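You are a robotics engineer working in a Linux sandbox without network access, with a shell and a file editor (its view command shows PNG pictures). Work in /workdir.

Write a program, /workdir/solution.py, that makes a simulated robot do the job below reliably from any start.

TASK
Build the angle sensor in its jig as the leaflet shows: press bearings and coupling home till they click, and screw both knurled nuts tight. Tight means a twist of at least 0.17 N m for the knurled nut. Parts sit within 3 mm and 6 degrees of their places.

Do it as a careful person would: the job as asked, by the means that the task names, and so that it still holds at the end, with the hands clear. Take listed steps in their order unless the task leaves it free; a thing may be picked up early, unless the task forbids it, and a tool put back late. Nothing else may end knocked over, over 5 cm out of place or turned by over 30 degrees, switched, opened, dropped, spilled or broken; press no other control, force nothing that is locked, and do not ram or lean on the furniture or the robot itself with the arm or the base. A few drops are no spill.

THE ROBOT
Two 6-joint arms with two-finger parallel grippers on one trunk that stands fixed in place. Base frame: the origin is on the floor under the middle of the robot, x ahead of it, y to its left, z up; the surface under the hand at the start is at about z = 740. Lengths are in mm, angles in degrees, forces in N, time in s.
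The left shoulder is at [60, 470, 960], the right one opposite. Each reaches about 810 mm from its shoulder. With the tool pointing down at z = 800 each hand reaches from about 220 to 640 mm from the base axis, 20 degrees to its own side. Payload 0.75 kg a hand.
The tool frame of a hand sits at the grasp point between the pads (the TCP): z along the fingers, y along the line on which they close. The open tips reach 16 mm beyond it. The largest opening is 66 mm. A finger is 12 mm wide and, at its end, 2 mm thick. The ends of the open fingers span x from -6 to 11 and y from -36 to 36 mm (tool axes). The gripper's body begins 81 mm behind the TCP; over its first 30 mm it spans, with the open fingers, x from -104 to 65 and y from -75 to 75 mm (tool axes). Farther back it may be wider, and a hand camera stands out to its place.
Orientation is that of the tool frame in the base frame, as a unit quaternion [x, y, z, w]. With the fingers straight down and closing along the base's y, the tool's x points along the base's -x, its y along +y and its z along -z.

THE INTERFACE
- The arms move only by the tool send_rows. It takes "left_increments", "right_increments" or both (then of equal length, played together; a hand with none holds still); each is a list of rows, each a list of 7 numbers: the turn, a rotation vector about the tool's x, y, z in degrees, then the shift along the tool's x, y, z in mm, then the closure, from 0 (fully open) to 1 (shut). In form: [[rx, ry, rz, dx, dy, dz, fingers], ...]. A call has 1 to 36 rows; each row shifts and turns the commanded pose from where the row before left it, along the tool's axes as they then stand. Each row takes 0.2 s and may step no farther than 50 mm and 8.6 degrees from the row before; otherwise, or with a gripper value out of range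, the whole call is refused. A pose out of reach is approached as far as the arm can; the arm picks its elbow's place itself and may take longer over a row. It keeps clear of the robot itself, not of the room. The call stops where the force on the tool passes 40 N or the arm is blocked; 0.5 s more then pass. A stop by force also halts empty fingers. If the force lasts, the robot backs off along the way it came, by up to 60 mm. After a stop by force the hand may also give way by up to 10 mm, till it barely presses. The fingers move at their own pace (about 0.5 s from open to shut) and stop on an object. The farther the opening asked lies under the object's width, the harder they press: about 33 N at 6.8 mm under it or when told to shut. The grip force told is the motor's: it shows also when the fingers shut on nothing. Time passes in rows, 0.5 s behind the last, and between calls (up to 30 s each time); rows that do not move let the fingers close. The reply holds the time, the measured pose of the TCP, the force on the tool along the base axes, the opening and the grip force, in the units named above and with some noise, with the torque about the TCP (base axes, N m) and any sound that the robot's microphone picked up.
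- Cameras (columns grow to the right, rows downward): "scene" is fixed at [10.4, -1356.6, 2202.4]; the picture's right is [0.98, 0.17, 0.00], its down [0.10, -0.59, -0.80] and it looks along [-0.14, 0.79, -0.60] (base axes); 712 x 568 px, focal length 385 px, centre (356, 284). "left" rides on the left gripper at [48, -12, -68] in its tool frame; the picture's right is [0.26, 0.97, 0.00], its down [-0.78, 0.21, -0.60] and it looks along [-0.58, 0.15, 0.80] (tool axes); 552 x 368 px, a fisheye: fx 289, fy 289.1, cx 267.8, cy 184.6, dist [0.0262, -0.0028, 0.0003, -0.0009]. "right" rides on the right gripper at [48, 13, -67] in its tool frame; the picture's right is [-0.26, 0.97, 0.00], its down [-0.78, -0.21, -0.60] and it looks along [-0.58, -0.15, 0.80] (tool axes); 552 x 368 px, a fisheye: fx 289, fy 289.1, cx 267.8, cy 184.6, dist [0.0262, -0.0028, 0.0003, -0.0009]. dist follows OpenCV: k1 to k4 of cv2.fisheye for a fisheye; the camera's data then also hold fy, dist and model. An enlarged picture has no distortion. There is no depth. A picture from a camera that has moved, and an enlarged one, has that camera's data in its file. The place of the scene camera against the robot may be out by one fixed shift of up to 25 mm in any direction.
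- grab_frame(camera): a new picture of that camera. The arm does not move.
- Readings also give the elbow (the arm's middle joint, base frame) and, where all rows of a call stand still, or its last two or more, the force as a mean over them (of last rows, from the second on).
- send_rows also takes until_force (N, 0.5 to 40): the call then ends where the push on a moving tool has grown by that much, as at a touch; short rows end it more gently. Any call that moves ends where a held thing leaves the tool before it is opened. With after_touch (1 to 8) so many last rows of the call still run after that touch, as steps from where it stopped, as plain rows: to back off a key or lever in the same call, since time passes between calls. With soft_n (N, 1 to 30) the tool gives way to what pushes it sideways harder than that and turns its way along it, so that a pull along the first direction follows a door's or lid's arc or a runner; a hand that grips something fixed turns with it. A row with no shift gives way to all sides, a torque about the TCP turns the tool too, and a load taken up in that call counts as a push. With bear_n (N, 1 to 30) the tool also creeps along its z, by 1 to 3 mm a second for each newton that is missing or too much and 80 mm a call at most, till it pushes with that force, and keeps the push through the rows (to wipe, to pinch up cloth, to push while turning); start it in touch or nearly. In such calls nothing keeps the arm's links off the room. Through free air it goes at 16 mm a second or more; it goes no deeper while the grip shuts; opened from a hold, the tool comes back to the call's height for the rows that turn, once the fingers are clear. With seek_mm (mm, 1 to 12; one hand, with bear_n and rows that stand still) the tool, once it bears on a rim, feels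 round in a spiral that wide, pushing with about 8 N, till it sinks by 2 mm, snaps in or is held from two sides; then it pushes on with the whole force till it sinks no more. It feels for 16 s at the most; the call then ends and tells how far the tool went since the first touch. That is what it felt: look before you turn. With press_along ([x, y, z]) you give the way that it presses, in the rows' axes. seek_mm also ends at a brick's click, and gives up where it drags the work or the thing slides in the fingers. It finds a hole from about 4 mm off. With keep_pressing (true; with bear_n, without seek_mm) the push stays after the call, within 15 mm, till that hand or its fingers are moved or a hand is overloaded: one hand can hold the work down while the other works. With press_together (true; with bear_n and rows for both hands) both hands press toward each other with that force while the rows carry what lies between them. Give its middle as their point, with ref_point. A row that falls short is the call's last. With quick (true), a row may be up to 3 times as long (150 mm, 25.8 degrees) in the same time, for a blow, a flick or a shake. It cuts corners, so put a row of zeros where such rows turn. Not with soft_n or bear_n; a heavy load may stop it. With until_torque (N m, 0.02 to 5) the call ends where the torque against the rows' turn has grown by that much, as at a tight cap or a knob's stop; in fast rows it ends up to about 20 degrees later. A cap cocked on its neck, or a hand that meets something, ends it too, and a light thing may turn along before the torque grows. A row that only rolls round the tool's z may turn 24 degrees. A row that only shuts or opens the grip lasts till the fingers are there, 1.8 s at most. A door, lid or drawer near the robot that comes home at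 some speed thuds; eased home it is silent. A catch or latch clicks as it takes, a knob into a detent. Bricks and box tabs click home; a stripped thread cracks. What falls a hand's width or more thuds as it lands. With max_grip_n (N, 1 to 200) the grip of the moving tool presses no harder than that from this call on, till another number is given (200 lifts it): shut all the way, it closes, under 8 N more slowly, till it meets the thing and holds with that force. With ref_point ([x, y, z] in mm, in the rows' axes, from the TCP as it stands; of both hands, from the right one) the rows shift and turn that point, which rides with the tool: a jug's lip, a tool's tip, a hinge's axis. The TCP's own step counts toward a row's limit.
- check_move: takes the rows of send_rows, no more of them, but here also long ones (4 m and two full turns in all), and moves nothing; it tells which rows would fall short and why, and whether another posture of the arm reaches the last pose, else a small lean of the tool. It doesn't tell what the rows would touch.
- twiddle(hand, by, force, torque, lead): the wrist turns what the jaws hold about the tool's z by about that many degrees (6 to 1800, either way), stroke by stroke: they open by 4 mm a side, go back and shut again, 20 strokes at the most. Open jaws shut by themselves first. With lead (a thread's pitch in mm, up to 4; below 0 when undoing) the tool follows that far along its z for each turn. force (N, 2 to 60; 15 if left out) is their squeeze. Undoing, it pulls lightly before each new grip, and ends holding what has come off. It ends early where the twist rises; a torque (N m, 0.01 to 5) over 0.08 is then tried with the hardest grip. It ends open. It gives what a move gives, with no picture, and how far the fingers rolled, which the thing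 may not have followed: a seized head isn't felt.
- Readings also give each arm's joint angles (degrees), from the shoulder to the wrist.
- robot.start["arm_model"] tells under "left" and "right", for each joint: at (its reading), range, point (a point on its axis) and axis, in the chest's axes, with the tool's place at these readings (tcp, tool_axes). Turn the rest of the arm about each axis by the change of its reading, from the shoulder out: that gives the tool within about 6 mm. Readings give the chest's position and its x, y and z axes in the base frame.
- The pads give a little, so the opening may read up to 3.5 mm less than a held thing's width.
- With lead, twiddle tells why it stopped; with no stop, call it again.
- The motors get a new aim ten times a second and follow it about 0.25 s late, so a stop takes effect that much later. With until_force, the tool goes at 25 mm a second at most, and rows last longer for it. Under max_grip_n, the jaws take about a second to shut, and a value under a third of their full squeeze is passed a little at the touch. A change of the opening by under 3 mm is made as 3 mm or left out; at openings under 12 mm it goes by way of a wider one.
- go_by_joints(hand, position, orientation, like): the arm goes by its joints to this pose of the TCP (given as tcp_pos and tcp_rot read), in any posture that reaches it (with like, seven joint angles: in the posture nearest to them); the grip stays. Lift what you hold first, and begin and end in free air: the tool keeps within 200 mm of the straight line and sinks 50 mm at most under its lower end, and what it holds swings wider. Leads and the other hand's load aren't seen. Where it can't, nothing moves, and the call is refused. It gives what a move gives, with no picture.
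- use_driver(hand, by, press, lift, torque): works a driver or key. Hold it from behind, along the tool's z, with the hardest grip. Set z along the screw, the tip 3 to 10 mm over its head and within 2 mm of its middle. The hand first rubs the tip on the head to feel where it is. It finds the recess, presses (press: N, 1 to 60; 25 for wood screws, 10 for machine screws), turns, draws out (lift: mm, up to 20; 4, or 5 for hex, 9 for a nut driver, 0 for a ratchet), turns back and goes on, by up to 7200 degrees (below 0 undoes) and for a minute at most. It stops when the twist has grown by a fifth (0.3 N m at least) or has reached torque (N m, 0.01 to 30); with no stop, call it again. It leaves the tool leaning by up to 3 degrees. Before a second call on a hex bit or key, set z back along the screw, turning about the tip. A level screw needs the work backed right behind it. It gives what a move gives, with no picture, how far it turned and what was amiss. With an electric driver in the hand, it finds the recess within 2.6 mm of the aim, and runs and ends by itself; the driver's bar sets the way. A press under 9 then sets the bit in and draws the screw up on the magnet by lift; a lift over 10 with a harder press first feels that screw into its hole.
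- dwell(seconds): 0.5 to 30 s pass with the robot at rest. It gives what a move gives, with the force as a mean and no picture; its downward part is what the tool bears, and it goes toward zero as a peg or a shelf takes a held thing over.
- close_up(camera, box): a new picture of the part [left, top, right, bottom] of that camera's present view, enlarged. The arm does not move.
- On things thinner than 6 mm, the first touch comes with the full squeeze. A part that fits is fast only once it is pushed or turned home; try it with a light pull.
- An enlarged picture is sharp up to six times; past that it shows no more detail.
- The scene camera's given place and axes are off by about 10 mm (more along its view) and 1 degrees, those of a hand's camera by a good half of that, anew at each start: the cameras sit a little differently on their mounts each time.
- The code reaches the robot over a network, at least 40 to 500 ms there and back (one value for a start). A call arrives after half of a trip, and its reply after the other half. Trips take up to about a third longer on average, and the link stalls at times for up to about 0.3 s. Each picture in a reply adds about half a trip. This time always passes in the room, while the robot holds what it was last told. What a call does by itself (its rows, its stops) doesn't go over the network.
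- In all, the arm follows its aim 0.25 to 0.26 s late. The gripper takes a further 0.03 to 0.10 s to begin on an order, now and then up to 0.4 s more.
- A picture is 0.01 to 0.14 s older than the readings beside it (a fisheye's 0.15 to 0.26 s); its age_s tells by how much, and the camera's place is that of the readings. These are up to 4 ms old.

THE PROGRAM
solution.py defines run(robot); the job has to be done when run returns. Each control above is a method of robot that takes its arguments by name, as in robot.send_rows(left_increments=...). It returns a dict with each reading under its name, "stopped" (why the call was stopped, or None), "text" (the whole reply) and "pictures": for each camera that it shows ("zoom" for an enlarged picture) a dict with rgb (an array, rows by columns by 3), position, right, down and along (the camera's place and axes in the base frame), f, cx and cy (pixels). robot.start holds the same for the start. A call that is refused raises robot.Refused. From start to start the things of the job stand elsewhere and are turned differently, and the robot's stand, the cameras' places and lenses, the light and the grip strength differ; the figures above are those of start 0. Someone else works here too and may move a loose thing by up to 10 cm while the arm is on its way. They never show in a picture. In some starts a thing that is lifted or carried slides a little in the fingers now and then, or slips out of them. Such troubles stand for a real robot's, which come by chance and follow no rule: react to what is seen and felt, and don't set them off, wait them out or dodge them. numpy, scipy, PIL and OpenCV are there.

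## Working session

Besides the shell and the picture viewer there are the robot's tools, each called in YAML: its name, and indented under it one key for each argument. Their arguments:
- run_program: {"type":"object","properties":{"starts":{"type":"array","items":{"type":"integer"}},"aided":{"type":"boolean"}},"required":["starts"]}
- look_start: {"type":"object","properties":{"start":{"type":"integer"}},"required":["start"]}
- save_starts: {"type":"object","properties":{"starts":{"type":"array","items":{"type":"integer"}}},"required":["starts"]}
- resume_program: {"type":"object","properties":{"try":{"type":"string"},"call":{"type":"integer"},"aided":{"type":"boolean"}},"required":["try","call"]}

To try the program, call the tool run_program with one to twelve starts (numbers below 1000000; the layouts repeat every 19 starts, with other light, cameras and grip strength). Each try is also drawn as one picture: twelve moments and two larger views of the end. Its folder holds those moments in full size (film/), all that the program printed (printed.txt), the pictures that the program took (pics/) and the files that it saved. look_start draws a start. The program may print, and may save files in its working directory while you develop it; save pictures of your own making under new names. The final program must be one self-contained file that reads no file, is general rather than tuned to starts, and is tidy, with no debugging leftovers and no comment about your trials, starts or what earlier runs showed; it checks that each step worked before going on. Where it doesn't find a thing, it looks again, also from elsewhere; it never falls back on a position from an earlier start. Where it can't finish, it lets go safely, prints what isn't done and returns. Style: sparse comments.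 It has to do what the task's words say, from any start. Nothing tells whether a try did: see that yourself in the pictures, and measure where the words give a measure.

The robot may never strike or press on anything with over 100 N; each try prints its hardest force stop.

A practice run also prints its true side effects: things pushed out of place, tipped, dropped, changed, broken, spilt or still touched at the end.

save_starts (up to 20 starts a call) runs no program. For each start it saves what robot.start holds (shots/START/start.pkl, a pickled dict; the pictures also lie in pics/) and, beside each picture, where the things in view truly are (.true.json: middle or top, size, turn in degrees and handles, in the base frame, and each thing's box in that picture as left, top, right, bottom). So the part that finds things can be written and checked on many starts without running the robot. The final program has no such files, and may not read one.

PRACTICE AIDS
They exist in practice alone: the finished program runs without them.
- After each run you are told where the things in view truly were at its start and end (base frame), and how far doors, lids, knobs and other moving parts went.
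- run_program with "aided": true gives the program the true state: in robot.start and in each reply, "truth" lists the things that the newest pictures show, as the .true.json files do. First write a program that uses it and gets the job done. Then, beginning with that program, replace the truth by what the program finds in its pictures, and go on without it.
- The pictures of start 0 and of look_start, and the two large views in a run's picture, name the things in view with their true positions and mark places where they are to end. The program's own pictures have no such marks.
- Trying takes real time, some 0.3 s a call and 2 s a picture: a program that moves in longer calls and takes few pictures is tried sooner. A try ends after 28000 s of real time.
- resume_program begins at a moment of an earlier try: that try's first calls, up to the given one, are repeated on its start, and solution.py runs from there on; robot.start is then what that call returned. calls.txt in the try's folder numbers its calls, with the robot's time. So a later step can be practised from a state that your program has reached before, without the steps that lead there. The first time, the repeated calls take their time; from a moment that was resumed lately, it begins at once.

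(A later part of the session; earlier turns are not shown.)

run_program:
  starts: [42,43,44,45,46,47,48,49,50,51,52,53]
  aided: false

```text
start 42: the program ran to its end; ended at 1387 s after 820 calls; force stops 0; side effects: none; picture: runs/045_start42/film.png
truly, at the start (base frame, mm): red coil middle [567.0, 269.0, 759.0], turned -78.0 degrees; yellow coil middle [615.0, 348.0, 759.0], turned -78.0 degrees; blue coil middle [554.0, 335.0, 759.0], turned -78.0 degrees; red coil middle [642.0, 215.0, 759.0], turned -78.0 degrees; yellow coil middle [581.0, 202.0, 759.0], turned -78.0 degrees; blue coil middle [628.0, 281.0, 759.0], turned -78.0 degrees; sensor rotor middle [595.0, -228.0, 784.0], turned -114.0 degrees; brass collar middle [511.0, -246.0, 751.0], turned -114.0 degrees; bearing bridge middle [631.0, -320.0, 752.0], turned -114.0 degrees; white pillar middle [555.0, -320.0, 767.0], turned -114.0 degrees; white pillar middle [533.0, -370.0, 767.0], turned -114.0 degrees; ball bearing middle [683.0, 333.0, 750.0], turned -78.0 degrees; knurled nut middle [490.0, -293.0, 753.0], turned -114.0 degrees; ball bearing middle [699.0, 255.0, 750.0], turned -78.0 degrees; knurled nut middle [467.0, -344.0, 753.0], turned -114.0 degrees; shaft coupling middle [534.0, -192.0, 759.0], turned -114.0 degrees
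truly, at the end (base frame, mm): red coil middle [559.0, -31.0, 773.0], turned -134.0 degrees; blue coil middle [523.0, -31.0, 773.0], turned -165.0 degrees; red coil middle [522.0, 31.0, 773.0], turned -95.0 degrees; yellow coil middle [504.0, 0.0, 773.0], turned -29.0 degrees; blue coil middle [558.0, 31.0, 773.0], turned -176.0 degrees; sensor rotor middle [540.0, 1.0, 797.0], turned -150.0 degrees; bearing bridge middle [540.0, 1.0, 808.0], turned -90.0 degrees; white pillar middle [540.0, -63.0, 781.0], turned -152.0 degrees; white pillar middle [540.0, 64.0, 781.0], turned -25.0 degrees; knurled nut middle [540.0, -64.0, 817.0], turned -20.0 degrees; ball bearing middle [540.0, 1.0, 815.0], turned -104.0 degrees; knurled nut middle [540.0, 64.0, 817.0], turned -41.0 degrees; shaft coupling middle [540.0, 1.0, 835.0], turned -72.0 degrees; rotor parts holder middle [562.0, -290.0, 748.0], turned -114.0 degrees; coil holder middle [624.0, 280.0, 743.0], turned -78.0 degrees; stator plate middle [540.0, 0.0, 784.0], turned -90.0 degrees
The angle sensor is built.

start 43: the program ran to its end; ended at 1341 s after 761 calls; force stops 0; side effects: none; picture: runs/045_start43/film.png
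truly, at the start (base frame, mm): red coil middle [564.0, 271.0, 759.0], turned -72.0 degrees; blue coil middle [543.0, 336.0, 759.0], turned -72.0 degrees; red coil middle [644.0, 226.0, 759.0], turned -72.0 degrees; yellow coil middle [585.0, 206.0, 759.0], turned -72.0 degrees; blue coil middle [623.0, 290.0, 759.0], turned -72.0 degrees; sensor rotor middle [527.0, -212.0, 784.0], turned -105.0 degrees; brass collar middle [446.0, -242.0, 751.0], turned -105.0 degrees; bearing bridge middle [576.0, -298.0, 752.0], turned -105.0 degrees; white pillar middle [500.0, -309.0, 767.0], turned -105.0 degrees; white pillar middle [486.0, -362.0, 767.0], turned -105.0 degrees; ball bearing middle [671.0, 348.0, 750.0], turned -72.0 degrees; knurled nut middle [432.0, -292.0, 753.0], turned -105.0 degrees; ball bearing middle [696.0, 272.0, 750.0], turned -72.0 degrees; knurled nut middle [417.0, -346.0, 753.0], turned -105.0 degrees; shaft coupling middle [461.0, -186.0, 759.0], turned -105.0 degrees; stator plate middle [540.0, 0.0, 784.0], turned -90.0 degrees
truly, at the end (base frame, mm): red coil middle [558.0, -31.0, 773.0], turned -120.0 degrees; blue coil middle [522.0, -30.0, 773.0], turned -50.0 degrees; red coil middle [523.0, 32.0, 773.0], turned -85.0 degrees; yellow coil middle [505.0, 1.0, 773.0], turned -104.0 degrees; blue coil middle [559.0, 32.0, 773.0], turned -166.0 degrees; sensor rotor middle [540.0, 0.0, 797.0], turned -49.0 degrees; bearing bridge middle [541.0, 0.0, 808.0], turned -90.0 degrees; white pillar middle [540.0, -64.0, 781.0], turned 10.0 degrees; white pillar middle [541.0, 64.0, 781.0], turned -24.0 degrees; ball bearing middle [540.0, 0.0, 765.0], turned -100.0 degrees; knurled nut middle [540.0, -64.0, 817.0], turned -9.0 degrees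; ball bearing middle [541.0, 0.0, 815.0], turned -72.0 degrees; knurled nut middle [540.0, 64.0, 817.0], turned -150.0 degrees; shaft coupling middle [541.0, 0.0, 835.0], turned -166.0 degrees; rotor parts holder middle [503.0, -279.0, 748.0], turned -105.0 degrees; coil holder middle [619.0, 289.0, 743.0], turned -72.0 degrees
The angle sensor is built.

start 44: the program ran to its end; ended at 1338 s after 760 calls; force stops 0; side effects: none; picture: runs/045_start44/film.png
truly, at the start (base frame, mm): red coil middle [485.0, 265.0, 759.0], turned -103.0 degrees; yellow coil middle [561.0, 316.0, 759.0], turned -103.0 degrees; blue coil middle [501.0, 331.0, 759.0], turned -103.0 degrees; red coil middle [530.0, 184.0, 759.0], turned -103.0 degrees; yellow coil middle [469.0, 198.0, 759.0], turned -103.0 degrees; blue coil middle [545.0, 250.0, 759.0], turned -103.0 degrees; sensor rotor middle [617.0, -213.0, 784.0], turned -103.0 degrees; brass collar middle [538.0, -245.0, 751.0], turned -103.0 degrees; bearing bridge middle [669.0, -297.0, 752.0], turned -103.0 degrees; white pillar middle [594.0, -310.0, 767.0], turned -103.0 degrees; white pillar middle [582.0, -363.0, 767.0], turned -103.0 degrees; ball bearing middle [617.0, 274.0, 750.0], turned -103.0 degrees; knurled nut middle [526.0, -296.0, 753.0], turned -103.0 degrees; ball bearing middle [598.0, 196.0, 750.0], turned -103.0 degrees; knurled nut middle [513.0, -350.0, 753.0], turned -103.0 degrees; shaft coupling middle [551.0, -189.0, 759.0], turned -103.0 degrees
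truly, at the end (base frame, mm): yellow coil middle [503.0, 0.0, 773.0], turned -61.0 degrees; blue coil middle [521.0, -31.0, 773.0], turned -69.0 degrees; red coil middle [522.0, 31.0, 773.0], turned -153.0 degrees; blue coil middle [558.0, 31.0, 773.0], turned -106.0 degrees; sensor rotor middle [539.0, 0.0, 797.0], turned -140.0 degrees; brass collar middle [539.0, 0.0, 796.0], turned -31.0 degrees; bearing bridge middle [539.0, 0.0, 808.0], turned -90.0 degrees; white pillar middle [539.0, -64.0, 781.0], turned -9.0 degrees; white pillar middle [539.0, 64.0, 781.0], turned -26.0 degrees; ball bearing middle [540.0, 0.0, 765.0], turned -140.0 degrees; knurled nut middle [540.0, -64.0, 817.0], turned 179.0 degrees; ball bearing middle [539.0, 0.0, 815.0], turned -75.0 degrees; knurled nut middle [540.0, 64.0, 817.0], turned -135.0 degrees; shaft coupling middle [539.0, 0.0, 835.0], turned -156.0 degrees; coil holder middle [542.0, 251.0, 743.0], turned -103.0 degrees; rotor parts holder middle [596.0, -280.0, 748.0], turned -103.0 degrees
The angle sensor is built.

start 45: the program ran to its end; ended at 711 s after 443 calls; force stops 0; side effects: none; picture: runs/045_start45/film.png
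truly, at the start (base frame, mm): red coil middle [540.0, 289.0, 759.0], turned -69.0 degrees; blue coil middle [516.0, 352.0, 759.0], turned -69.0 degrees; red coil middle [623.0, 248.0, 759.0], turned -69.0 degrees; yellow coil middle [565.0, 226.0, 759.0], turned -69.0 degrees; blue coil middle [598.0, 311.0, 759.0], turned -69.0 degrees; sensor rotor middle [485.0, -206.0, 784.0], turned -73.0 degrees; brass collar middle [433.0, -275.0, 751.0], turned -73.0 degrees; bearing bridge middle [573.0, -252.0, 752.0], turned -73.0 degrees; white pillar middle [515.0, -302.0, 767.0], turned -73.0 degrees; white pillar middle [531.0, -354.0, 767.0], turned -73.0 degrees; ball bearing middle [643.0, 372.0, 750.0], turned -69.0 degrees; knurled nut middle [449.0, -324.0, 753.0], turned -73.0 degrees; ball bearing middle [672.0, 297.0, 750.0], turned -69.0 degrees; knurled nut middle [465.0, -378.0, 753.0], turned -73.0 degrees; shaft coupling middle [416.0, -219.0, 759.0], turned -73.0 degrees; rotor parts holder middle [501.0, -274.0, 748.0], turned -73.0 degrees
truly, at the end (base frame, mm): red coil middle [558.0, -32.0, 773.0], turned -142.0 degrees; yellow coil middle [576.0, 0.0, 773.0], turned -128.0 degrees; blue coil middle [521.0, -31.0, 773.0], turned -46.0 degrees; red coil middle [522.0, 32.0, 773.0], turned -53.0 degrees; yellow coil middle [504.0, 0.0, 773.0], turned -18.0 degrees; blue coil middle [558.0, 32.0, 773.0], turned -169.0 degrees; sensor rotor middle [548.0, 1.0, 801.0], turned -101.0 degrees; brass collar middle [1464.0, -237.0, 179.0], turned 95.0 degrees; bearing bridge middle [573.0, -252.0, 752.0], turned -73.0 degrees; white pillar middle [515.0, -302.0, 767.0], turned -73.0 degrees; white pillar middle [531.0, -354.0, 767.0], turned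 -73.0 degrees; ball bearing middle [540.0, 0.0, 765.0], turned -60.0 degrees; knurled nut middle [449.0, -324.0, 753.0], turned -73.0 degrees; ball bearing middle [672.0, 297.0, 750.0], turned -69.0 degrees; knurled nut middle [465.0, -378.0, 753.0], turned -73.0 degrees; shaft coupling middle [416.0, -219.0, 759.0], turned -73.0 degrees
Once more, since the collar is not where it was
Once more, since the collar has slid in the fingers
Once more, since the collar has to be taken anew
Once more, since the collar lies otherwise than it seemed
Once more, since the collar is not on its seat
Giving up, since the collar cannot be found
Not done: collar, pillar, pillar, bridge, second bearing, nut, nut, coupling

start 46: the program ran to its end; ended at 1375 s after 791 calls; force stops 0; side effects: none; picture: runs/045_start46/film.png
truly, at the start (base frame, mm): red coil middle [409.0, 304.0, 759.0], turned -103.0 degrees; yellow coil middle [485.0, 356.0, 759.0], turned -103.0 degrees; blue coil middle [424.0, 370.0, 759.0], turned -103.0 degrees; red coil middle [454.0, 224.0, 759.0], turned -103.0 degrees; yellow coil middle [394.0, 237.0, 759.0], turned -103.0 degrees; blue coil middle [470.0, 290.0, 759.0], turned -103.0 degrees; sensor rotor middle [596.0, -246.0, 784.0], turned -92.0 degrees; brass collar middle [524.0, -293.0, 751.0], turned -92.0 degrees; bearing bridge middle [663.0, -318.0, 752.0], turned -92.0 degrees; white pillar middle [592.0, -345.0, 767.0], turned -92.0 degrees; white pillar middle [590.0, -400.0, 767.0], turned -92.0 degrees; ball bearing middle [541.0, 315.0, 750.0], turned -103.0 degrees; knurled nut middle [522.0, -345.0, 753.0], turned -92.0 degrees; ball bearing middle [523.0, 237.0, 750.0], turned -103.0 degrees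; knurled nut middle [520.0, -401.0, 753.0], turned -92.0 degrees; shaft coupling middle [526.0, -235.0, 759.0], turned -92.0 degrees
truly, at the end (base frame, mm): red coil middle [558.0, -31.0, 773.0], turned -16.0 degrees; yellow coil middle [504.0, 0.0, 773.0], turned -30.0 degrees; blue coil middle [522.0, -31.0, 773.0], turned -26.0 degrees; red coil middle [522.0, 31.0, 773.0], turned -30.0 degrees; blue coil middle [558.0, 31.0, 773.0], turned -93.0 degrees; sensor rotor middle [540.0, 0.0, 797.0], turned -30.0 degrees; bearing bridge middle [541.0, 0.0, 808.0], turned -90.0 degrees; white pillar middle [540.0, -64.0, 781.0], turned -7.0 degrees; white pillar middle [540.0, 64.0, 781.0], turned -108.0 degrees; knurled nut middle [540.0, -64.0, 817.0], turned -43.0 degrees; ball bearing middle [541.0, 0.0, 815.0], turned -43.0 degrees; knurled nut middle [540.0, 64.0, 817.0], turned -119.0 degrees; shaft coupling middle [540.0, 0.0, 835.0], turned -115.0 degrees; coil holder middle [466.0, 291.0, 743.0], turned -103.0 degrees; rotor parts holder middle [588.0, -315.0, 748.0], turned -92.0 degrees; stator plate middle [540.0, 0.0, 784.0], turned -90.0 degrees
The angle sensor is built.

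start 47: the program ran to its end; ended at 1430 s after 807 calls; force stops 0; side effects: none; picture: runs/045_start47/film.png
truly, at the start (base frame, mm): red coil middle [449.0, 269.0, 759.0], turned -100.0 degrees; red coil middle [498.0, 191.0, 759.0], turned -100.0 degrees; yellow coil middle [437.0, 202.0, 759.0], turned -100.0 degrees; blue coil middle [510.0, 258.0, 759.0], turned -100.0 degrees; sensor rotor middle [610.0, -222.0, 784.0], turned -80.0 degrees; brass collar middle [549.0, -284.0, 751.0], turned -80.0 degrees; bearing bridge middle [691.0, -279.0, 752.0], turned -80.0 degrees; white pillar middle [627.0, -321.0, 767.0], turned -80.0 degrees; white pillar middle [636.0, -375.0, 767.0], turned -80.0 degrees; ball bearing middle [580.0, 286.0, 750.0], turned -100.0 degrees; knurled nut middle [558.0, -335.0, 753.0], turned -80.0 degrees; ball bearing middle [566.0, 207.0, 750.0], turned -100.0 degrees; knurled nut middle [568.0, -390.0, 753.0], turned -80.0 degrees; shaft coupling middle [540.0, -226.0, 759.0], turned -80.0 degrees; rotor parts holder middle [617.0, -292.0, 748.0], turned -80.0 degrees; stator plate middle [540.0, 0.0, 784.0], turned -90.0 degrees
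truly, at the end (base frame, mm): red coil middle [558.0, -31.0, 773.0], turned -30.0 degrees; yellow coil middle [504.0, 1.0, 773.0], turned -44.0 degrees; blue coil middle [522.0, -31.0, 773.0], turned -45.0 degrees; red coil middle [523.0, 31.0, 773.0], turned -156.0 degrees; blue coil middle [559.0, 31.0, 773.0], turned -100.0 degrees; sensor rotor middle [540.0, 0.0, 797.0], turned -120.0 degrees; bearing bridge middle [541.0, 0.0, 808.0], turned -90.0 degrees; white pillar middle [540.0, -64.0, 781.0], turned 12.0 degrees; white pillar middle [541.0, 64.0, 781.0], turned -95.0 degrees; knurled nut middle [540.0, -64.0, 817.0], turned -36.0 degrees; ball bearing middle [541.0, 0.0, 815.0], turned -60.0 degrees; knurled nut middle [540.0, 64.0, 817.0], turned -100.0 degrees; shaft coupling middle [540.0, 0.0, 836.0], turned -90.0 degrees; coil holder middle [506.0, 259.0, 743.0], turned -100.0 degrees; rotor parts holder middle [615.0, -292.0, 748.0], turned -80.0 degrees; stator plate middle [540.0, 0.0, 784.0], turned -90.0 degrees
Once more, since the bridge is not where it was
The angle sensor is built.

start 48: the program ran to its end; ended at 1313 s after 735 calls; force stops 0; side effects: none; picture: runs/045_start48/film.png
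truly, at the start (base frame, mm): red coil middle [414.0, 261.0, 759.0], turned -101.0 degrees; red coil middle [462.0, 183.0, 759.0], turned -101.0 degrees; yellow coil middle [401.0, 195.0, 759.0], turned -101.0 degrees; blue coil middle [475.0, 250.0, 759.0], turned -101.0 degrees; sensor rotor middle [509.0, -234.0, 784.0], turned -99.0 degrees; brass collar middle [432.0, -273.0, 751.0], turned -99.0 degrees; bearing bridge middle [567.0, -314.0, 752.0], turned -99.0 degrees; white pillar middle [493.0, -333.0, 767.0], turned -99.0 degrees; white pillar middle [485.0, -387.0, 767.0], turned -99.0 degrees; ball bearing middle [545.0, 277.0, 750.0], turned -101.0 degrees; knurled nut middle [424.0, -324.0, 753.0], turned -99.0 degrees; ball bearing middle [530.0, 199.0, 750.0], turned -101.0 degrees; knurled nut middle [415.0, -379.0, 753.0], turned -99.0 degrees; shaft coupling middle [441.0, -215.0, 759.0], turned -99.0 degrees; rotor parts holder middle [493.0, -303.0, 748.0], turned -99.0 degrees; stator plate middle [540.0, 0.0, 784.0], turned -90.0 degrees
truly, at the end (base frame, mm): red coil middle [557.0, -32.0, 773.0], turned -45.0 degrees; yellow coil middle [503.0, 0.0, 773.0], turned -39.0 degrees; blue coil middle [522.0, -32.0, 773.0], turned -36.0 degrees; red coil middle [521.0, 31.0, 773.0], turned -47.0 degrees; blue coil middle [558.0, 30.0, 773.0], turned -95.0 degrees; sensor rotor middle [540.0, 0.0, 797.0], turned -36.0 degrees; bearing bridge middle [540.0, 0.0, 808.0], turned -90.0 degrees; white pillar middle [539.0, -64.0, 781.0], turned 2.0 degrees; white pillar middle [539.0, 63.0, 781.0], turned -120.0 degrees; ball bearing middle [540.0, 0.0, 815.0], turned -95.0 degrees; knurled nut middle [540.0, 64.0, 817.0], turned -149.0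 degrees; shaft coupling middle [540.0, 0.0, 835.0], turned -56.0 degrees; rotor parts holder middle [493.0, -303.0, 748.0], turned -99.0 degrees; coil holder middle [471.0, 251.0, 743.0], turned -101.0 degrees; stator plate middle [540.0, 0.0, 784.0], turned -90.0 degrees
The angle sensor is built.

start 49: the program ran to its end; ended at 1386 s after 799 calls; force stops 0; side effects: none; picture: runs/045_start49/film.png
truly, at the start (base frame, mm): red coil middle [522.0, 325.0, 759.0], turned -98.0 degrees; yellow coil middle [594.0, 384.0, 759.0], turned -98.0 degrees; red coil middle [574.0, 249.0, 759.0], turned -98.0 degrees; yellow coil middle [512.0, 258.0, 759.0], turned -98.0 degrees; blue coil middle [584.0, 316.0, 759.0], turned -98.0 degrees; sensor rotor middle [647.0, -213.0, 784.0], turned -102.0 degrees; brass collar middle [568.0, -248.0, 751.0], turned -102.0 degrees; bearing bridge middle [701.0, -296.0, 752.0], turned -102.0 degrees; white pillar middle [626.0, -311.0, 767.0], turned -102.0 degrees; white pillar middle [615.0, -365.0, 767.0], turned -102.0 degrees; ball bearing middle [653.0, 346.0, 750.0], turned -98.0 degrees; knurled nut middle [557.0, -299.0, 753.0], turned -102.0 degrees; ball bearing middle [641.0, 267.0, 750.0], turned -98.0 degrees; knurled nut middle [546.0, -354.0, 753.0], turned -102.0 degrees; shaft coupling middle [580.0, -191.0, 759.0], turned -102.0 degrees; rotor parts holder middle [627.0, -281.0, 748.0], turned -102.0 degrees
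truly, at the end (base frame, mm): red coil middle [558.0, -31.0, 773.0], turned -50.0 degrees; yellow coil middle [504.0, 1.0, 773.0], turned -56.0 degrees; blue coil middle [522.0, -31.0, 773.0], turned -65.0 degrees; red coil middle [522.0, 32.0, 773.0], turned -55.0 degrees; blue coil middle [558.0, 31.0, 773.0], turned -106.0 degrees; sensor rotor middle [540.0, 1.0, 797.0], turned -127.0 degrees; bearing bridge middle [540.0, 1.0, 808.0], turned -90.0 degrees; white pillar middle [539.0, -63.0, 781.0], turned -124.0 degrees; white pillar middle [540.0, 64.0, 781.0], turned -116.0 degrees; ball bearing middle [540.0, 0.0, 765.0], turned -134.0 degrees; knurled nut middle [540.0, -64.0, 817.0], turned -129.0 degrees; ball bearing middle [540.0, 1.0, 815.0], turned -90.0 degrees; knurled nut middle [540.0, 64.0, 817.0], turned -130.0 degrees; shaft coupling middle [540.0, 0.0, 835.0], turned -60.0 degrees; coil holder middle [580.0, 317.0, 743.0], turned -98.0 degrees; rotor parts holder middle [627.0, -281.0, 748.0], turned -102.0 degrees
Once more, since the bearing is not where it was
The angle sensor is built.

start 50: the program ran to its end; ended at 1503 s after 813 calls; force stops 0; side effects: none; picture: runs/045_start50/film.png
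truly, at the start (base frame, mm): red coil middle [452.0, 240.0, 759.0], turned -86.0 degrees; yellow coil middle [509.0, 312.0, 759.0], turned -86.0 degrees; blue coil middle [447.0, 308.0, 759.0], turned -86.0 degrees; red coil middle [518.0, 176.0, 759.0], turned -86.0 degrees; yellow coil middle [456.0, 172.0, 759.0], turned -86.0 degrees; blue coil middle [514.0, 244.0, 759.0], turned -86.0 degrees; sensor rotor middle [630.0, -209.0, 784.0], turned -96.0 degrees; brass collar middle [555.0, -251.0, 751.0], turned -96.0 degrees; bearing bridge middle [692.0, -285.0, 752.0], turned -96.0 degrees; white pillar middle [620.0, -308.0, 767.0], turned -96.0 degrees; white pillar middle [614.0, -363.0, 767.0], turned -96.0 degrees; ball bearing middle [575.0, 288.0, 750.0], turned -86.0 degrees; knurled nut middle [550.0, -303.0, 753.0], turned -96.0 degrees; ball bearing middle [580.0, 208.0, 750.0], turned -86.0 degrees; knurled nut middle [544.0, -359.0, 753.0], turned -96.0 degrees; shaft coupling middle [561.0, -194.0, 759.0], turned -96.0 degrees
truly, at the end (base frame, mm): red coil middle [558.0, -31.0, 773.0], turned -8.0 degrees; blue coil middle [522.0, -31.0, 773.0], turned -4.0 degrees; red coil middle [522.0, 31.0, 773.0], turned -145.0 degrees; yellow coil middle [504.0, 0.0, 773.0], turned -5.0 degrees; blue coil middle [558.0, 31.0, 773.0], turned -82.0 degrees; sensor rotor middle [539.0, 0.0, 797.0], turned -21.0 degrees; bearing bridge middle [539.0, 0.0, 808.0], turned -90.0 degrees; white pillar middle [539.0, -64.0, 781.0], turned -100.0 degrees; white pillar middle [539.0, 63.0, 781.0], turned -24.0 degrees; knurled nut middle [540.0, -64.0, 817.0], turned -141.0 degrees; ball bearing middle [539.0, 0.0, 815.0], turned -65.0 degrees; knurled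 nut middle [540.0, 64.0, 817.0], turned -144.0 degrees; shaft coupling middle [539.0, 0.0, 835.0], turned -105.0 degrees; coil holder middle [510.0, 244.0, 743.0], turned -86.0 degrees; rotor parts holder middle [617.0, -278.0, 748.0], turned -96.0 degrees; stator plate middle [540.0, 0.0, 784.0], turned -90.0 degrees
Once more, since the bearing is not where it was
The angle sensor is built.

start 51: the program ran to its end; ended at 1317 s after 798 calls; force stops 0; side effects: none; picture: runs/045_start51/film.png
truly, at the start (base frame, mm): red coil middle [537.0, 301.0, 759.0], turned -95.0 degrees; yellow coil middle [605.0, 363.0, 759.0], turned -95.0 degrees; red coil middle [593.0, 228.0, 759.0], turned -95.0 degrees; yellow coil middle [531.0, 233.0, 759.0], turned -95.0 degrees; blue coil middle [599.0, 296.0, 759.0], turned -95.0 degrees; sensor rotor middle [515.0, -202.0, 784.0], turned -86.0 degrees; brass collar middle [449.0, -256.0, 751.0], turned -86.0 degrees; bearing bridge middle [590.0, -267.0, 752.0], turned -86.0 degrees; white pillar middle [522.0, -301.0, 767.0], turned -86.0 degrees; white pillar middle [525.0, -356.0, 767.0], turned -86.0 degrees; ball bearing middle [667.0, 330.0, 750.0], turned -95.0 degrees; knurled nut middle [452.0, -308.0, 753.0], turned -86.0 degrees; ball bearing middle [659.0, 250.0, 750.0], turned -95.0 degrees; knurled nut middle [456.0, -364.0, 753.0], turned -86.0 degrees; shaft coupling middle [445.0, -198.0, 759.0], turned -86.0 degrees; rotor parts holder middle [515.0, -272.0, 748.0], turned -86.0 degrees
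truly, at the end (base frame, mm): red coil middle [558.0, -31.0, 773.0], turned -160.0 degrees; yellow coil middle [505.0, 0.0, 773.0], turned -152.0 degrees; blue coil middle [522.0, -31.0, 773.0], turned -69.0 degrees; red coil middle [523.0, 31.0, 773.0], turned -74.0 degrees; blue coil middle [558.0, 31.0, 773.0], turned 165.0 degrees; sensor rotor middle [540.0, 0.0, 797.0], turned -34.0 degrees; bearing bridge middle [540.0, 0.0, 808.0], turned -90.0 degrees; white pillar middle [540.0, -64.0, 781.0], turned 30.0 degrees; white pillar middle [540.0, 64.0, 781.0], turned -116.0 degrees; knurled nut middle [540.0, -64.0, 817.0], turned 30.0 degrees; ball bearing middle [540.0, 0.0, 815.0], turned -175.0 degrees; knurled nut middle [540.0, 64.0, 817.0], turned 7.0 degrees; shaft coupling middle [540.0, 0.0, 835.0], turned -155.0 degrees; rotor parts holder middle [515.0, -271.0, 748.0], turned -86.0 degrees; coil holder middle [595.0, 296.0, 743.0], turned -95.0 degrees; stator plate middle [540.0, 0.0, 784.0], turned -90.0 degrees
The angle sensor is built.

start 52: the program ran to its end; ended at 1264 s after 714 calls; force stops 0; side effects: none; picture: runs/045_start52/film.png
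truly, at the start (base frame, mm): red coil middle [437.0, 288.0, 759.0], turned -76.0 degrees; blue coil middle [421.0, 354.0, 759.0], turned -76.0 degrees; red coil middle [513.0, 237.0, 759.0], turned -76.0 degrees; yellow coil middle [453.0, 222.0, 759.0], turned -76.0 degrees; blue coil middle [498.0, 303.0, 759.0], turned -76.0 degrees; sensor rotor middle [634.0, -201.0, 784.0], turned -103.0 degrees; brass collar middle [555.0, -234.0, 751.0], turned -103.0 degrees; bearing bridge middle [687.0, -284.0, 752.0], turned -103.0 degrees; white pillar middle [612.0, -298.0, 767.0], turned -103.0 degrees; white pillar middle [600.0, -352.0, 767.0], turned -103.0 degrees; ball bearing middle [550.0, 357.0, 750.0], turned -76.0 degrees; knurled nut middle [544.0, -285.0, 753.0], turned -103.0 degrees; ball bearing middle [569.0, 279.0, 750.0], turned -76.0 degrees; knurled nut middle [531.0, -339.0, 753.0], turned -103.0 degrees; shaft coupling middle [568.0, -177.0, 759.0], turned -103.0 degrees; stator plate middle [540.0, 0.0, 784.0], turned -90.0 degrees
truly, at the end (base frame, mm): yellow coil middle [504.0, 0.0, 773.0], turned -5.0 degrees; blue coil middle [522.0, -31.0, 773.0], turned -36.0 degrees; red coil middle [522.0, 32.0, 773.0], turned -31.0 degrees; blue coil middle [558.0, 31.0, 773.0], turned 175.0 degrees; sensor rotor middle [540.0, 0.0, 797.0], turned -126.0 degrees; bearing bridge middle [540.0, 0.0, 808.0], turned -90.0 degrees; white pillar middle [539.0, -64.0, 781.0], turned -49.0 degrees; white pillar middle [540.0, 64.0, 781.0], turned -29.0 degrees; knurled nut middle [540.0, -64.0, 817.0], turned -155.0 degrees; ball bearing middle [540.0, 0.0, 815.0], turned -122.0 degrees; knurled nut middle [540.0, 64.0, 817.0], turned -137.0 degrees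; shaft coupling middle [540.0, 0.0, 835.0], turned -66.0 degrees; coil holder middle [494.0, 302.0, 743.0], turned -76.0 degrees; rotor parts holder middle [614.0, -268.0, 748.0], turned -103.0 degrees; stator plate middle [540.0, 0.0, 784.0], turned -90.0 degrees
The angle sensor is built.

start 53: the program ran to its end; ended at 1426 s after 799 calls; force stops 0; side effects: none; picture: runs/045_start53/film.png
truly, at the start (base frame, mm): red coil middle [502.0, 272.0, 759.0], turned -93.0 degrees; yellow coil middle [567.0, 337.0, 759.0], turned -93.0 degrees; blue coil middle [505.0, 340.0, 759.0], turned -93.0 degrees; red coil middle [560.0, 202.0, 759.0], turned -93.0 degrees; yellow coil middle [498.0, 205.0, 759.0], turned -93.0 degrees; blue coil middle [564.0, 270.0, 759.0], turned -93.0 degrees; sensor rotor middle [551.0, -240.0, 784.0], turned -84.0 degrees; brass collar middle [486.0, -297.0, 751.0], turned -84.0 degrees; bearing bridge middle [627.0, -302.0, 752.0], turned -84.0 degrees; white pillar middle [561.0, -339.0, 767.0], turned -84.0 degrees; white pillar middle [567.0, -394.0, 767.0], turned -84.0 degrees; ball bearing middle [630.0, 306.0, 750.0], turned -93.0 degrees; knurled nut middle [492.0, -349.0, 753.0], turned -84.0 degrees; ball bearing middle [626.0, 227.0, 750.0], turned -93.0 degrees; knurled nut middle [498.0, -405.0, 753.0], turned -84.0 degrees; shaft coupling middle [480.0, -239.0, 759.0], turned -84.0 degrees
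truly, at the end (base frame, mm): red coil middle [558.0, -31.0, 773.0], turned -47.0 degrees; yellow coil middle [504.0, 0.0, 773.0], turned -152.0 degrees; blue coil middle [522.0, -31.0, 773.0], turned -71.0 degrees; red coil middle [523.0, 32.0, 773.0], turned -60.0 degrees; blue coil middle [558.0, 31.0, 773.0], turned -99.0 degrees; sensor rotor middle [540.0, 0.0, 797.0], turned -30.0 degrees; bearing bridge middle [540.0, 1.0, 808.0], turned -90.0 degrees; white pillar middle [540.0, 64.0, 781.0], turned -17.0 degrees; white pillar middle [539.0, -63.0, 781.0], turned 18.0 degrees; knurled nut middle [540.0, -64.0, 817.0], turned 20.0 degrees; ball bearing middle [540.0, 1.0, 815.0], turned -112.0 degrees; knurled nut middle [540.0, 64.0, 817.0], turned -99.0 degrees; shaft coupling middle [540.0, 0.0, 835.0], turned -139.0 degrees; rotor parts holder middle [553.0, -310.0, 748.0], turned -84.0 degrees; coil holder middle [560.0, 270.0, 743.0], turned -93.0 degrees; stator plate middle [540.0, 0.0, 784.0], turned -90.0 degrees
The angle sensor is built.
```

```bash
cd /workdir && mkdir -p old/v45 && cp solution.py vis.py parts.py arm.py hand.py plan.py task.py main.py old/v45/ && ls runs/045_start45 runs/045_start45/film; cat runs/045_start45/printed.txt | cut -c1-300; wc -l runs/045_start45/calls.txt; sed -n '255,345p' runs/045_start45/calls.txt | cut -c1-110 | tr '\n' ';' | cut -c1-5000
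```

```text
runs/045_start45:
calls.txt
film
film.png
pics
printed.txt
solution.py

runs/045_start45/film:
00_0s.png
01_27s.png
02_72s.png
03_95s.png
04_122s.png
05_153s.png
06_228s.png
07_287s.png
08_360s.png
09_446s.png
10_623s.png
11_711s.png
Once more, since the collar is not where it was
Once more, since the collar has slid in the fingers
Once more, since the collar has to be taken anew
Once more, since the collar lies otherwise than it seemed
Once more, since the collar is not on its seat
Giving up, since the collar cannot be found
Not done: collar, pillar, pillar, bridge, second bearing, nut, nut, coupling
443 runs/045_start45/calls.txt
255 384.0 s send_rows;256 385.2 s send_rows;257 386.7 s send_rows;258 388.2 s send_rows;259 389.8 s send_rows;260 391.4 s send_rows;261 392.8 s send_rows;262 394.7 s send_rows;263 395.8 s dwell;264 395.9 s grab_frame;265 400.1 s send_rows;266 405.6 s send_rows;267 406.6 s dwell;268 406.7 s grab_frame;269 408.3 s send_rows;270 409.4 s dwell;271 409.5 s grab_frame;272 410.9 s send_rows;273 412.1 s send_rows;274 413.2 s send_rows;275 414.6 s send_rows;276 416.2 s send_rows;277 417.3 s dwell;278 417.3 s grab_frame;279 423.6 s send_rows;280 424.6 s dwell;281 424.7 s grab_frame;282 426.4 s send_rows;283 427.5 s dwell;284 427.7 s grab_frame;285 429.1 s send_rows;286 430.2 s send_rows;287 431.4 s send_rows;288 432.6 s send_rows;289 433.8 s send_rows;290 434.9 s send_rows;291 436.1 s send_rows;292 437.7 s send_rows;293 439.1 s send_rows;294 440.4 s send_rows;295 441.6 s send_rows;296 443.0 s send_rows;297 444.4 s send_rows;298 446.1 s send_rows;299 447.2 s dwell;300 447.2 s grab_frame;301 455.2 s send_rows;302 456.3 s dwell;303 456.3 s grab_frame;304 462.2 s send_rows;305 463.3 s dwell;306 463.3 s grab_frame;307 475.3 s send_rows;308 476.3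 s dwell;309 476.4 s grab_frame;310 478.1 s send_rows;311 479.2 s dwell;312 479.2 s grab_frame;313 481.2 s send_rows;314 482.6 s send_rows;315 484.1 s send_rows;316 485.2 s dwell;317 485.3 s grab_frame;318 491.3 s send_rows;319 492.3 s dwell;320 492.4 s grab_frame;321 493.9 s send_rows;322 494.9 s dwell;323 495.0 s grab_frame;324 496.3 s send_rows;325 497.5 s send_rows;326 498.8 s send_rows;327 499.9 s send_rows;328 501.1 s send_rows;329 502.3 s send_rows;330 503.5 s send_rows;331 505.1 s send_rows;332 506.2 s send_rows;333 507.8 s send_rows;334 509.4 s send_rows;335 510.9 s send_rows;336 512.5 s send_rows;337 514.1 s send_rows;338 515.7 s send_rows;339 516.9 s send_rows;340 517.9 s dwell;341 518.0 s grab_frame;342 520.5 s send_rows;343 521.5 s dwell;344 521.6 s grab_frame;345 530.0 s send_rows;
```

View /workdir/runs/045_start47/film.png

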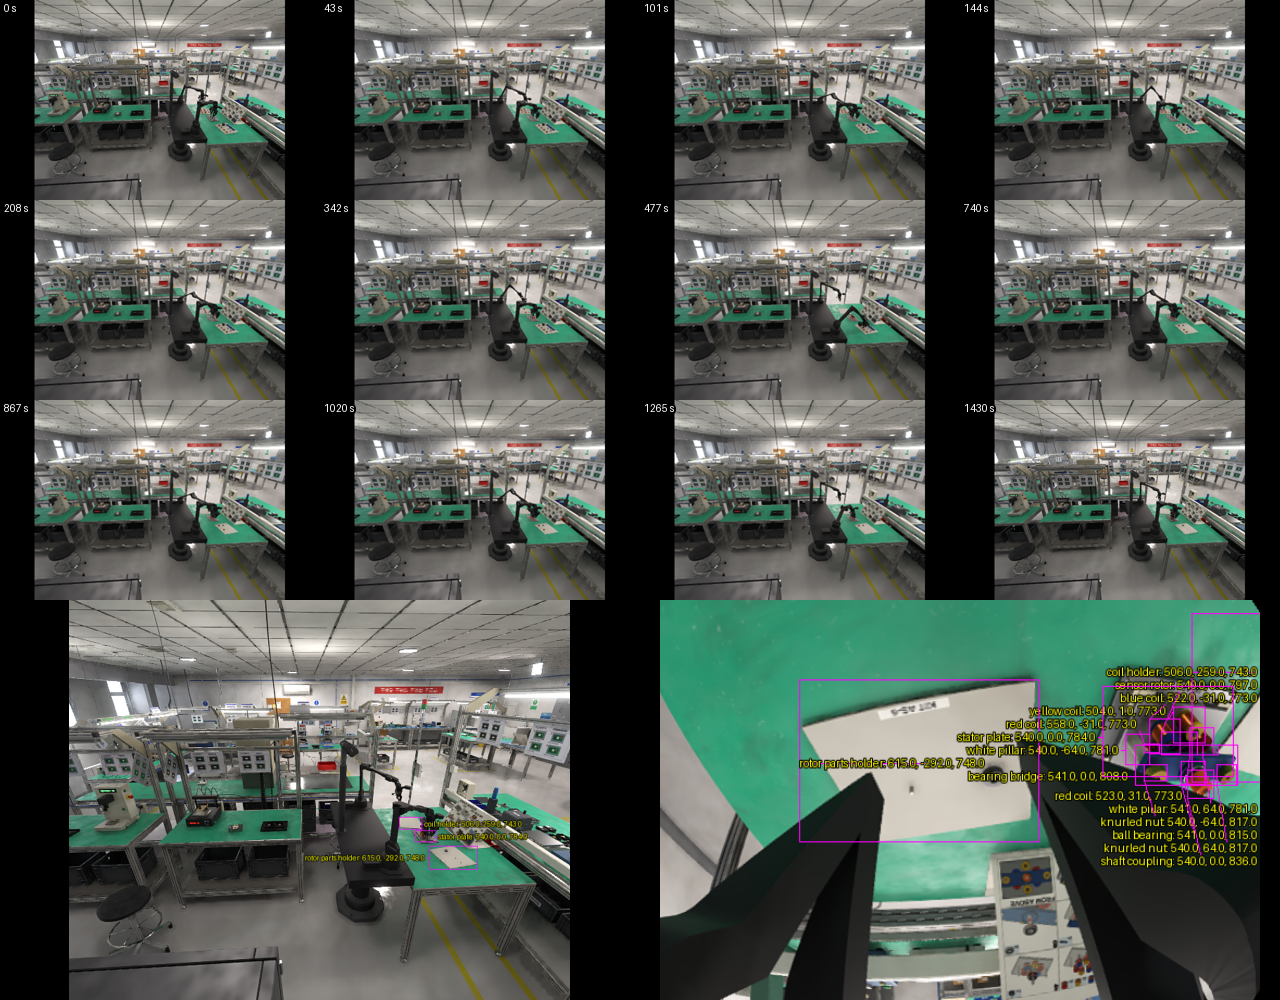

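```bash
cd /workdir && ls && cmp solution.py old/v45/solution.py && echo same && wc -l *.py && cat runs/045_start45/printed.txt && sed -n 255,350p runs/045_start45/calls.txt | cut -c1-220
```

```text
aimchk.py
arm.py
c3.py
ck_t56.pkl
cp.py
cr2.py
crop.py
dbg.py
dev.py
e.py
e1.py
e2.py
e3.py
e4.py
e5.py
e6.py
e7.py
e8.py
e9.py
e_1.py
e_2.py
e_3.py
e_4.py
e_5.py
e_6.py
ec.py
ed.py
es.py
ev1.py
ev2.py
ev3.py
ev4.py
ev5.py
ev6.py
ev7.py
ev8.py
ev9.py
exlib.py
final.py
fr.py
hand.py
k1.py
k2.py
k3.py
k4.py
kin.py
lay.py
lib.py
lint.py
lw.py
main.py
mk.sh
mkset.py
mont.py
mv.py
ns.py
ns2.py
o.sh
oc.sh
off.py
old
p1.py
p2.py
parts.py
pics
plan.py
pv.py
q1.py
q2.py
q3.py
q4.py
q5.py
q6.py
q7.py
q8.py
runs
sh.py
shots
slips.py
smoke.py
solution.py
st.py
start0
t1.pkl
t1.py
t2.pkl
t2.py
t3.py
t9.py
task.py
vis.py
x.py
same
    16 aimchk.py
   143 arm.py
    31 c3.py
    17 cp.py
     8 cr2.py
    13 crop.py
    48 dbg.py
    44 dev.py
     6 e.py
    11 e1.py
    12 e2.py
    10 e3.py
    17 e4.py
     9 e5.py
    13 e6.py
    14 e7.py
    20 e8.py
    14 e9.py
    98 e_1.py
     6 e_2.py
    98 e_3.py
    12 e_4.py
    51 e_5.py
    35 e_6.py
    13 ec.py
     4 ed.py
    24 es.py
    25 ev1.py
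    27 ev2.py
    27 ev3.py
    16 ev4.py
    30 ev5.py
    23 ev6.py
    38 ev7.py
    18 ev8.py
    10 ev9.py
    44 exlib.py
     8 final.py
    23 fr.py
   229 hand.py
    23 k1.py
     7 k2.py
    13 k3.py
     9 k4.py
    35 kin.py
    18 lay.py
    45 lib.py
    17 lint.py
    19 lw.py
    17 main.py
    21 mkset.py
    16 mont.py
     8 mv.py
    14 ns.py
    18 ns2.py
    20 off.py
    11 p1.py
    20 p2.py
    90 parts.py
    49 plan.py
     6 pv.py
     6 q1.py
    26 q2.py
     6 q3.py
    23 q4.py
     8 q5.py
    20 q6.py
    20 q7.py
    12 q8.py
     4 sh.py
    17 slips.py
    27 smoke.py
  1562 solution.py
    20 st.py
    34 t1.py
    21 t2.py
    24 t3.py
    23 t9.py
   709 task.py
   338 vis.py
    14 x.py
  4695 total
Once more, since the collar is not where it was
Once more, since the collar has slid in the fingers
Once more, since the collar has to be taken anew
Once more, since the collar lies otherwise than it seemed
Once more, since the collar is not on its seat
Giving up, since the collar cannot be found
Not done: collar, pillar, pillar, bridge, second bearing, nut, nut, coupling
255 384.0 s send_rows
256 385.2 s send_rows
257 386.7 s send_rows
258 388.2 s send_rows
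259 389.8 s send_rows
260 391.4 s send_rows
261 392.8 s send_rows
262 394.7 s send_rows
263 395.8 s dwell
264 395.9 s grab_frame
265 400.1 s send_rows
266 405.6 s send_rows
267 406.6 s dwell
268 406.7 s grab_frame
269 408.3 s send_rows
270 409.4 s dwell
271 409.5 s grab_frame
272 410.9 s send_rows
273 412.1 s send_rows
274 413.2 s send_rows
275 414.6 s send_rows
276 416.2 s send_rows
277 417.3 s dwell
278 417.3 s grab_frame
279 423.6 s send_rows
280 424.6 s dwell
281 424.7 s grab_frame
282 426.4 s send_rows
283 427.5 s dwell
284 427.7 s grab_frame
285 429.1 s send_rows
286 430.2 s send_rows
287 431.4 s send_rows
288 432.6 s send_rows
289 433.8 s send_rows
290 434.9 s send_rows
291 436.1 s send_rows
292 437.7 s send_rows
293 439.1 s send_rows
294 440.4 s send_rows
295 441.6 s send_rows
296 443.0 s send_rows
297 444.4 s send_rows
298 446.1 s send_rows
299 447.2 s dwell
300 447.2 s grab_frame
301 455.2 s send_rows
302 456.3 s dwell
303 456.3 s grab_frame
304 462.2 s send_rows
305 463.3 s dwell
306 463.3 s grab_frame
307 475.3 s send_rows
308 476.3 s dwell
309 476.4 s grab_frame
310 478.1 s send_rows
311 479.2 s dwell
312 479.2 s grab_frame
313 481.2 s send_rows
314 482.6 s send_rows
315 484.1 s send_rows
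316 485.2 s dwell
317 485.3 s grab_frame
318 491.3 s send_rows
319 492.3 s dwell
320 492.4 s grab_frame
321 493.9 s send_rows
322 494.9 s dwell
323 495.0 s grab_frame
324 496.3 s send_rows
325 497.5 s send_rows
326 498.8 s send_rows
327 499.9 s send_rows
328 501.1 s send_rows
329 502.3 s send_rows
330 503.5 s send_rows
331 505.1 s send_rows
332 506.2 s send_rows
333 507.8 s send_rows
334 509.4 s send_rows
335 510.9 s send_rows
336 512.5 s send_rows
337 514.1 s send_rows
338 515.7 s send_rows
339 516.9 s send_rows
340 517.9 s dwell
341 518.0 s grab_frame
342 520.5 s send_rows
343 521.5 s dwell
344 521.6 s grab_frame
345 530.0 s send_rows
346 531.1 s dwell
347 531.1 s grab_frame
348 532.8 s send_rows
349 534.2 s send_rows
350 536.0 s send_rows
```

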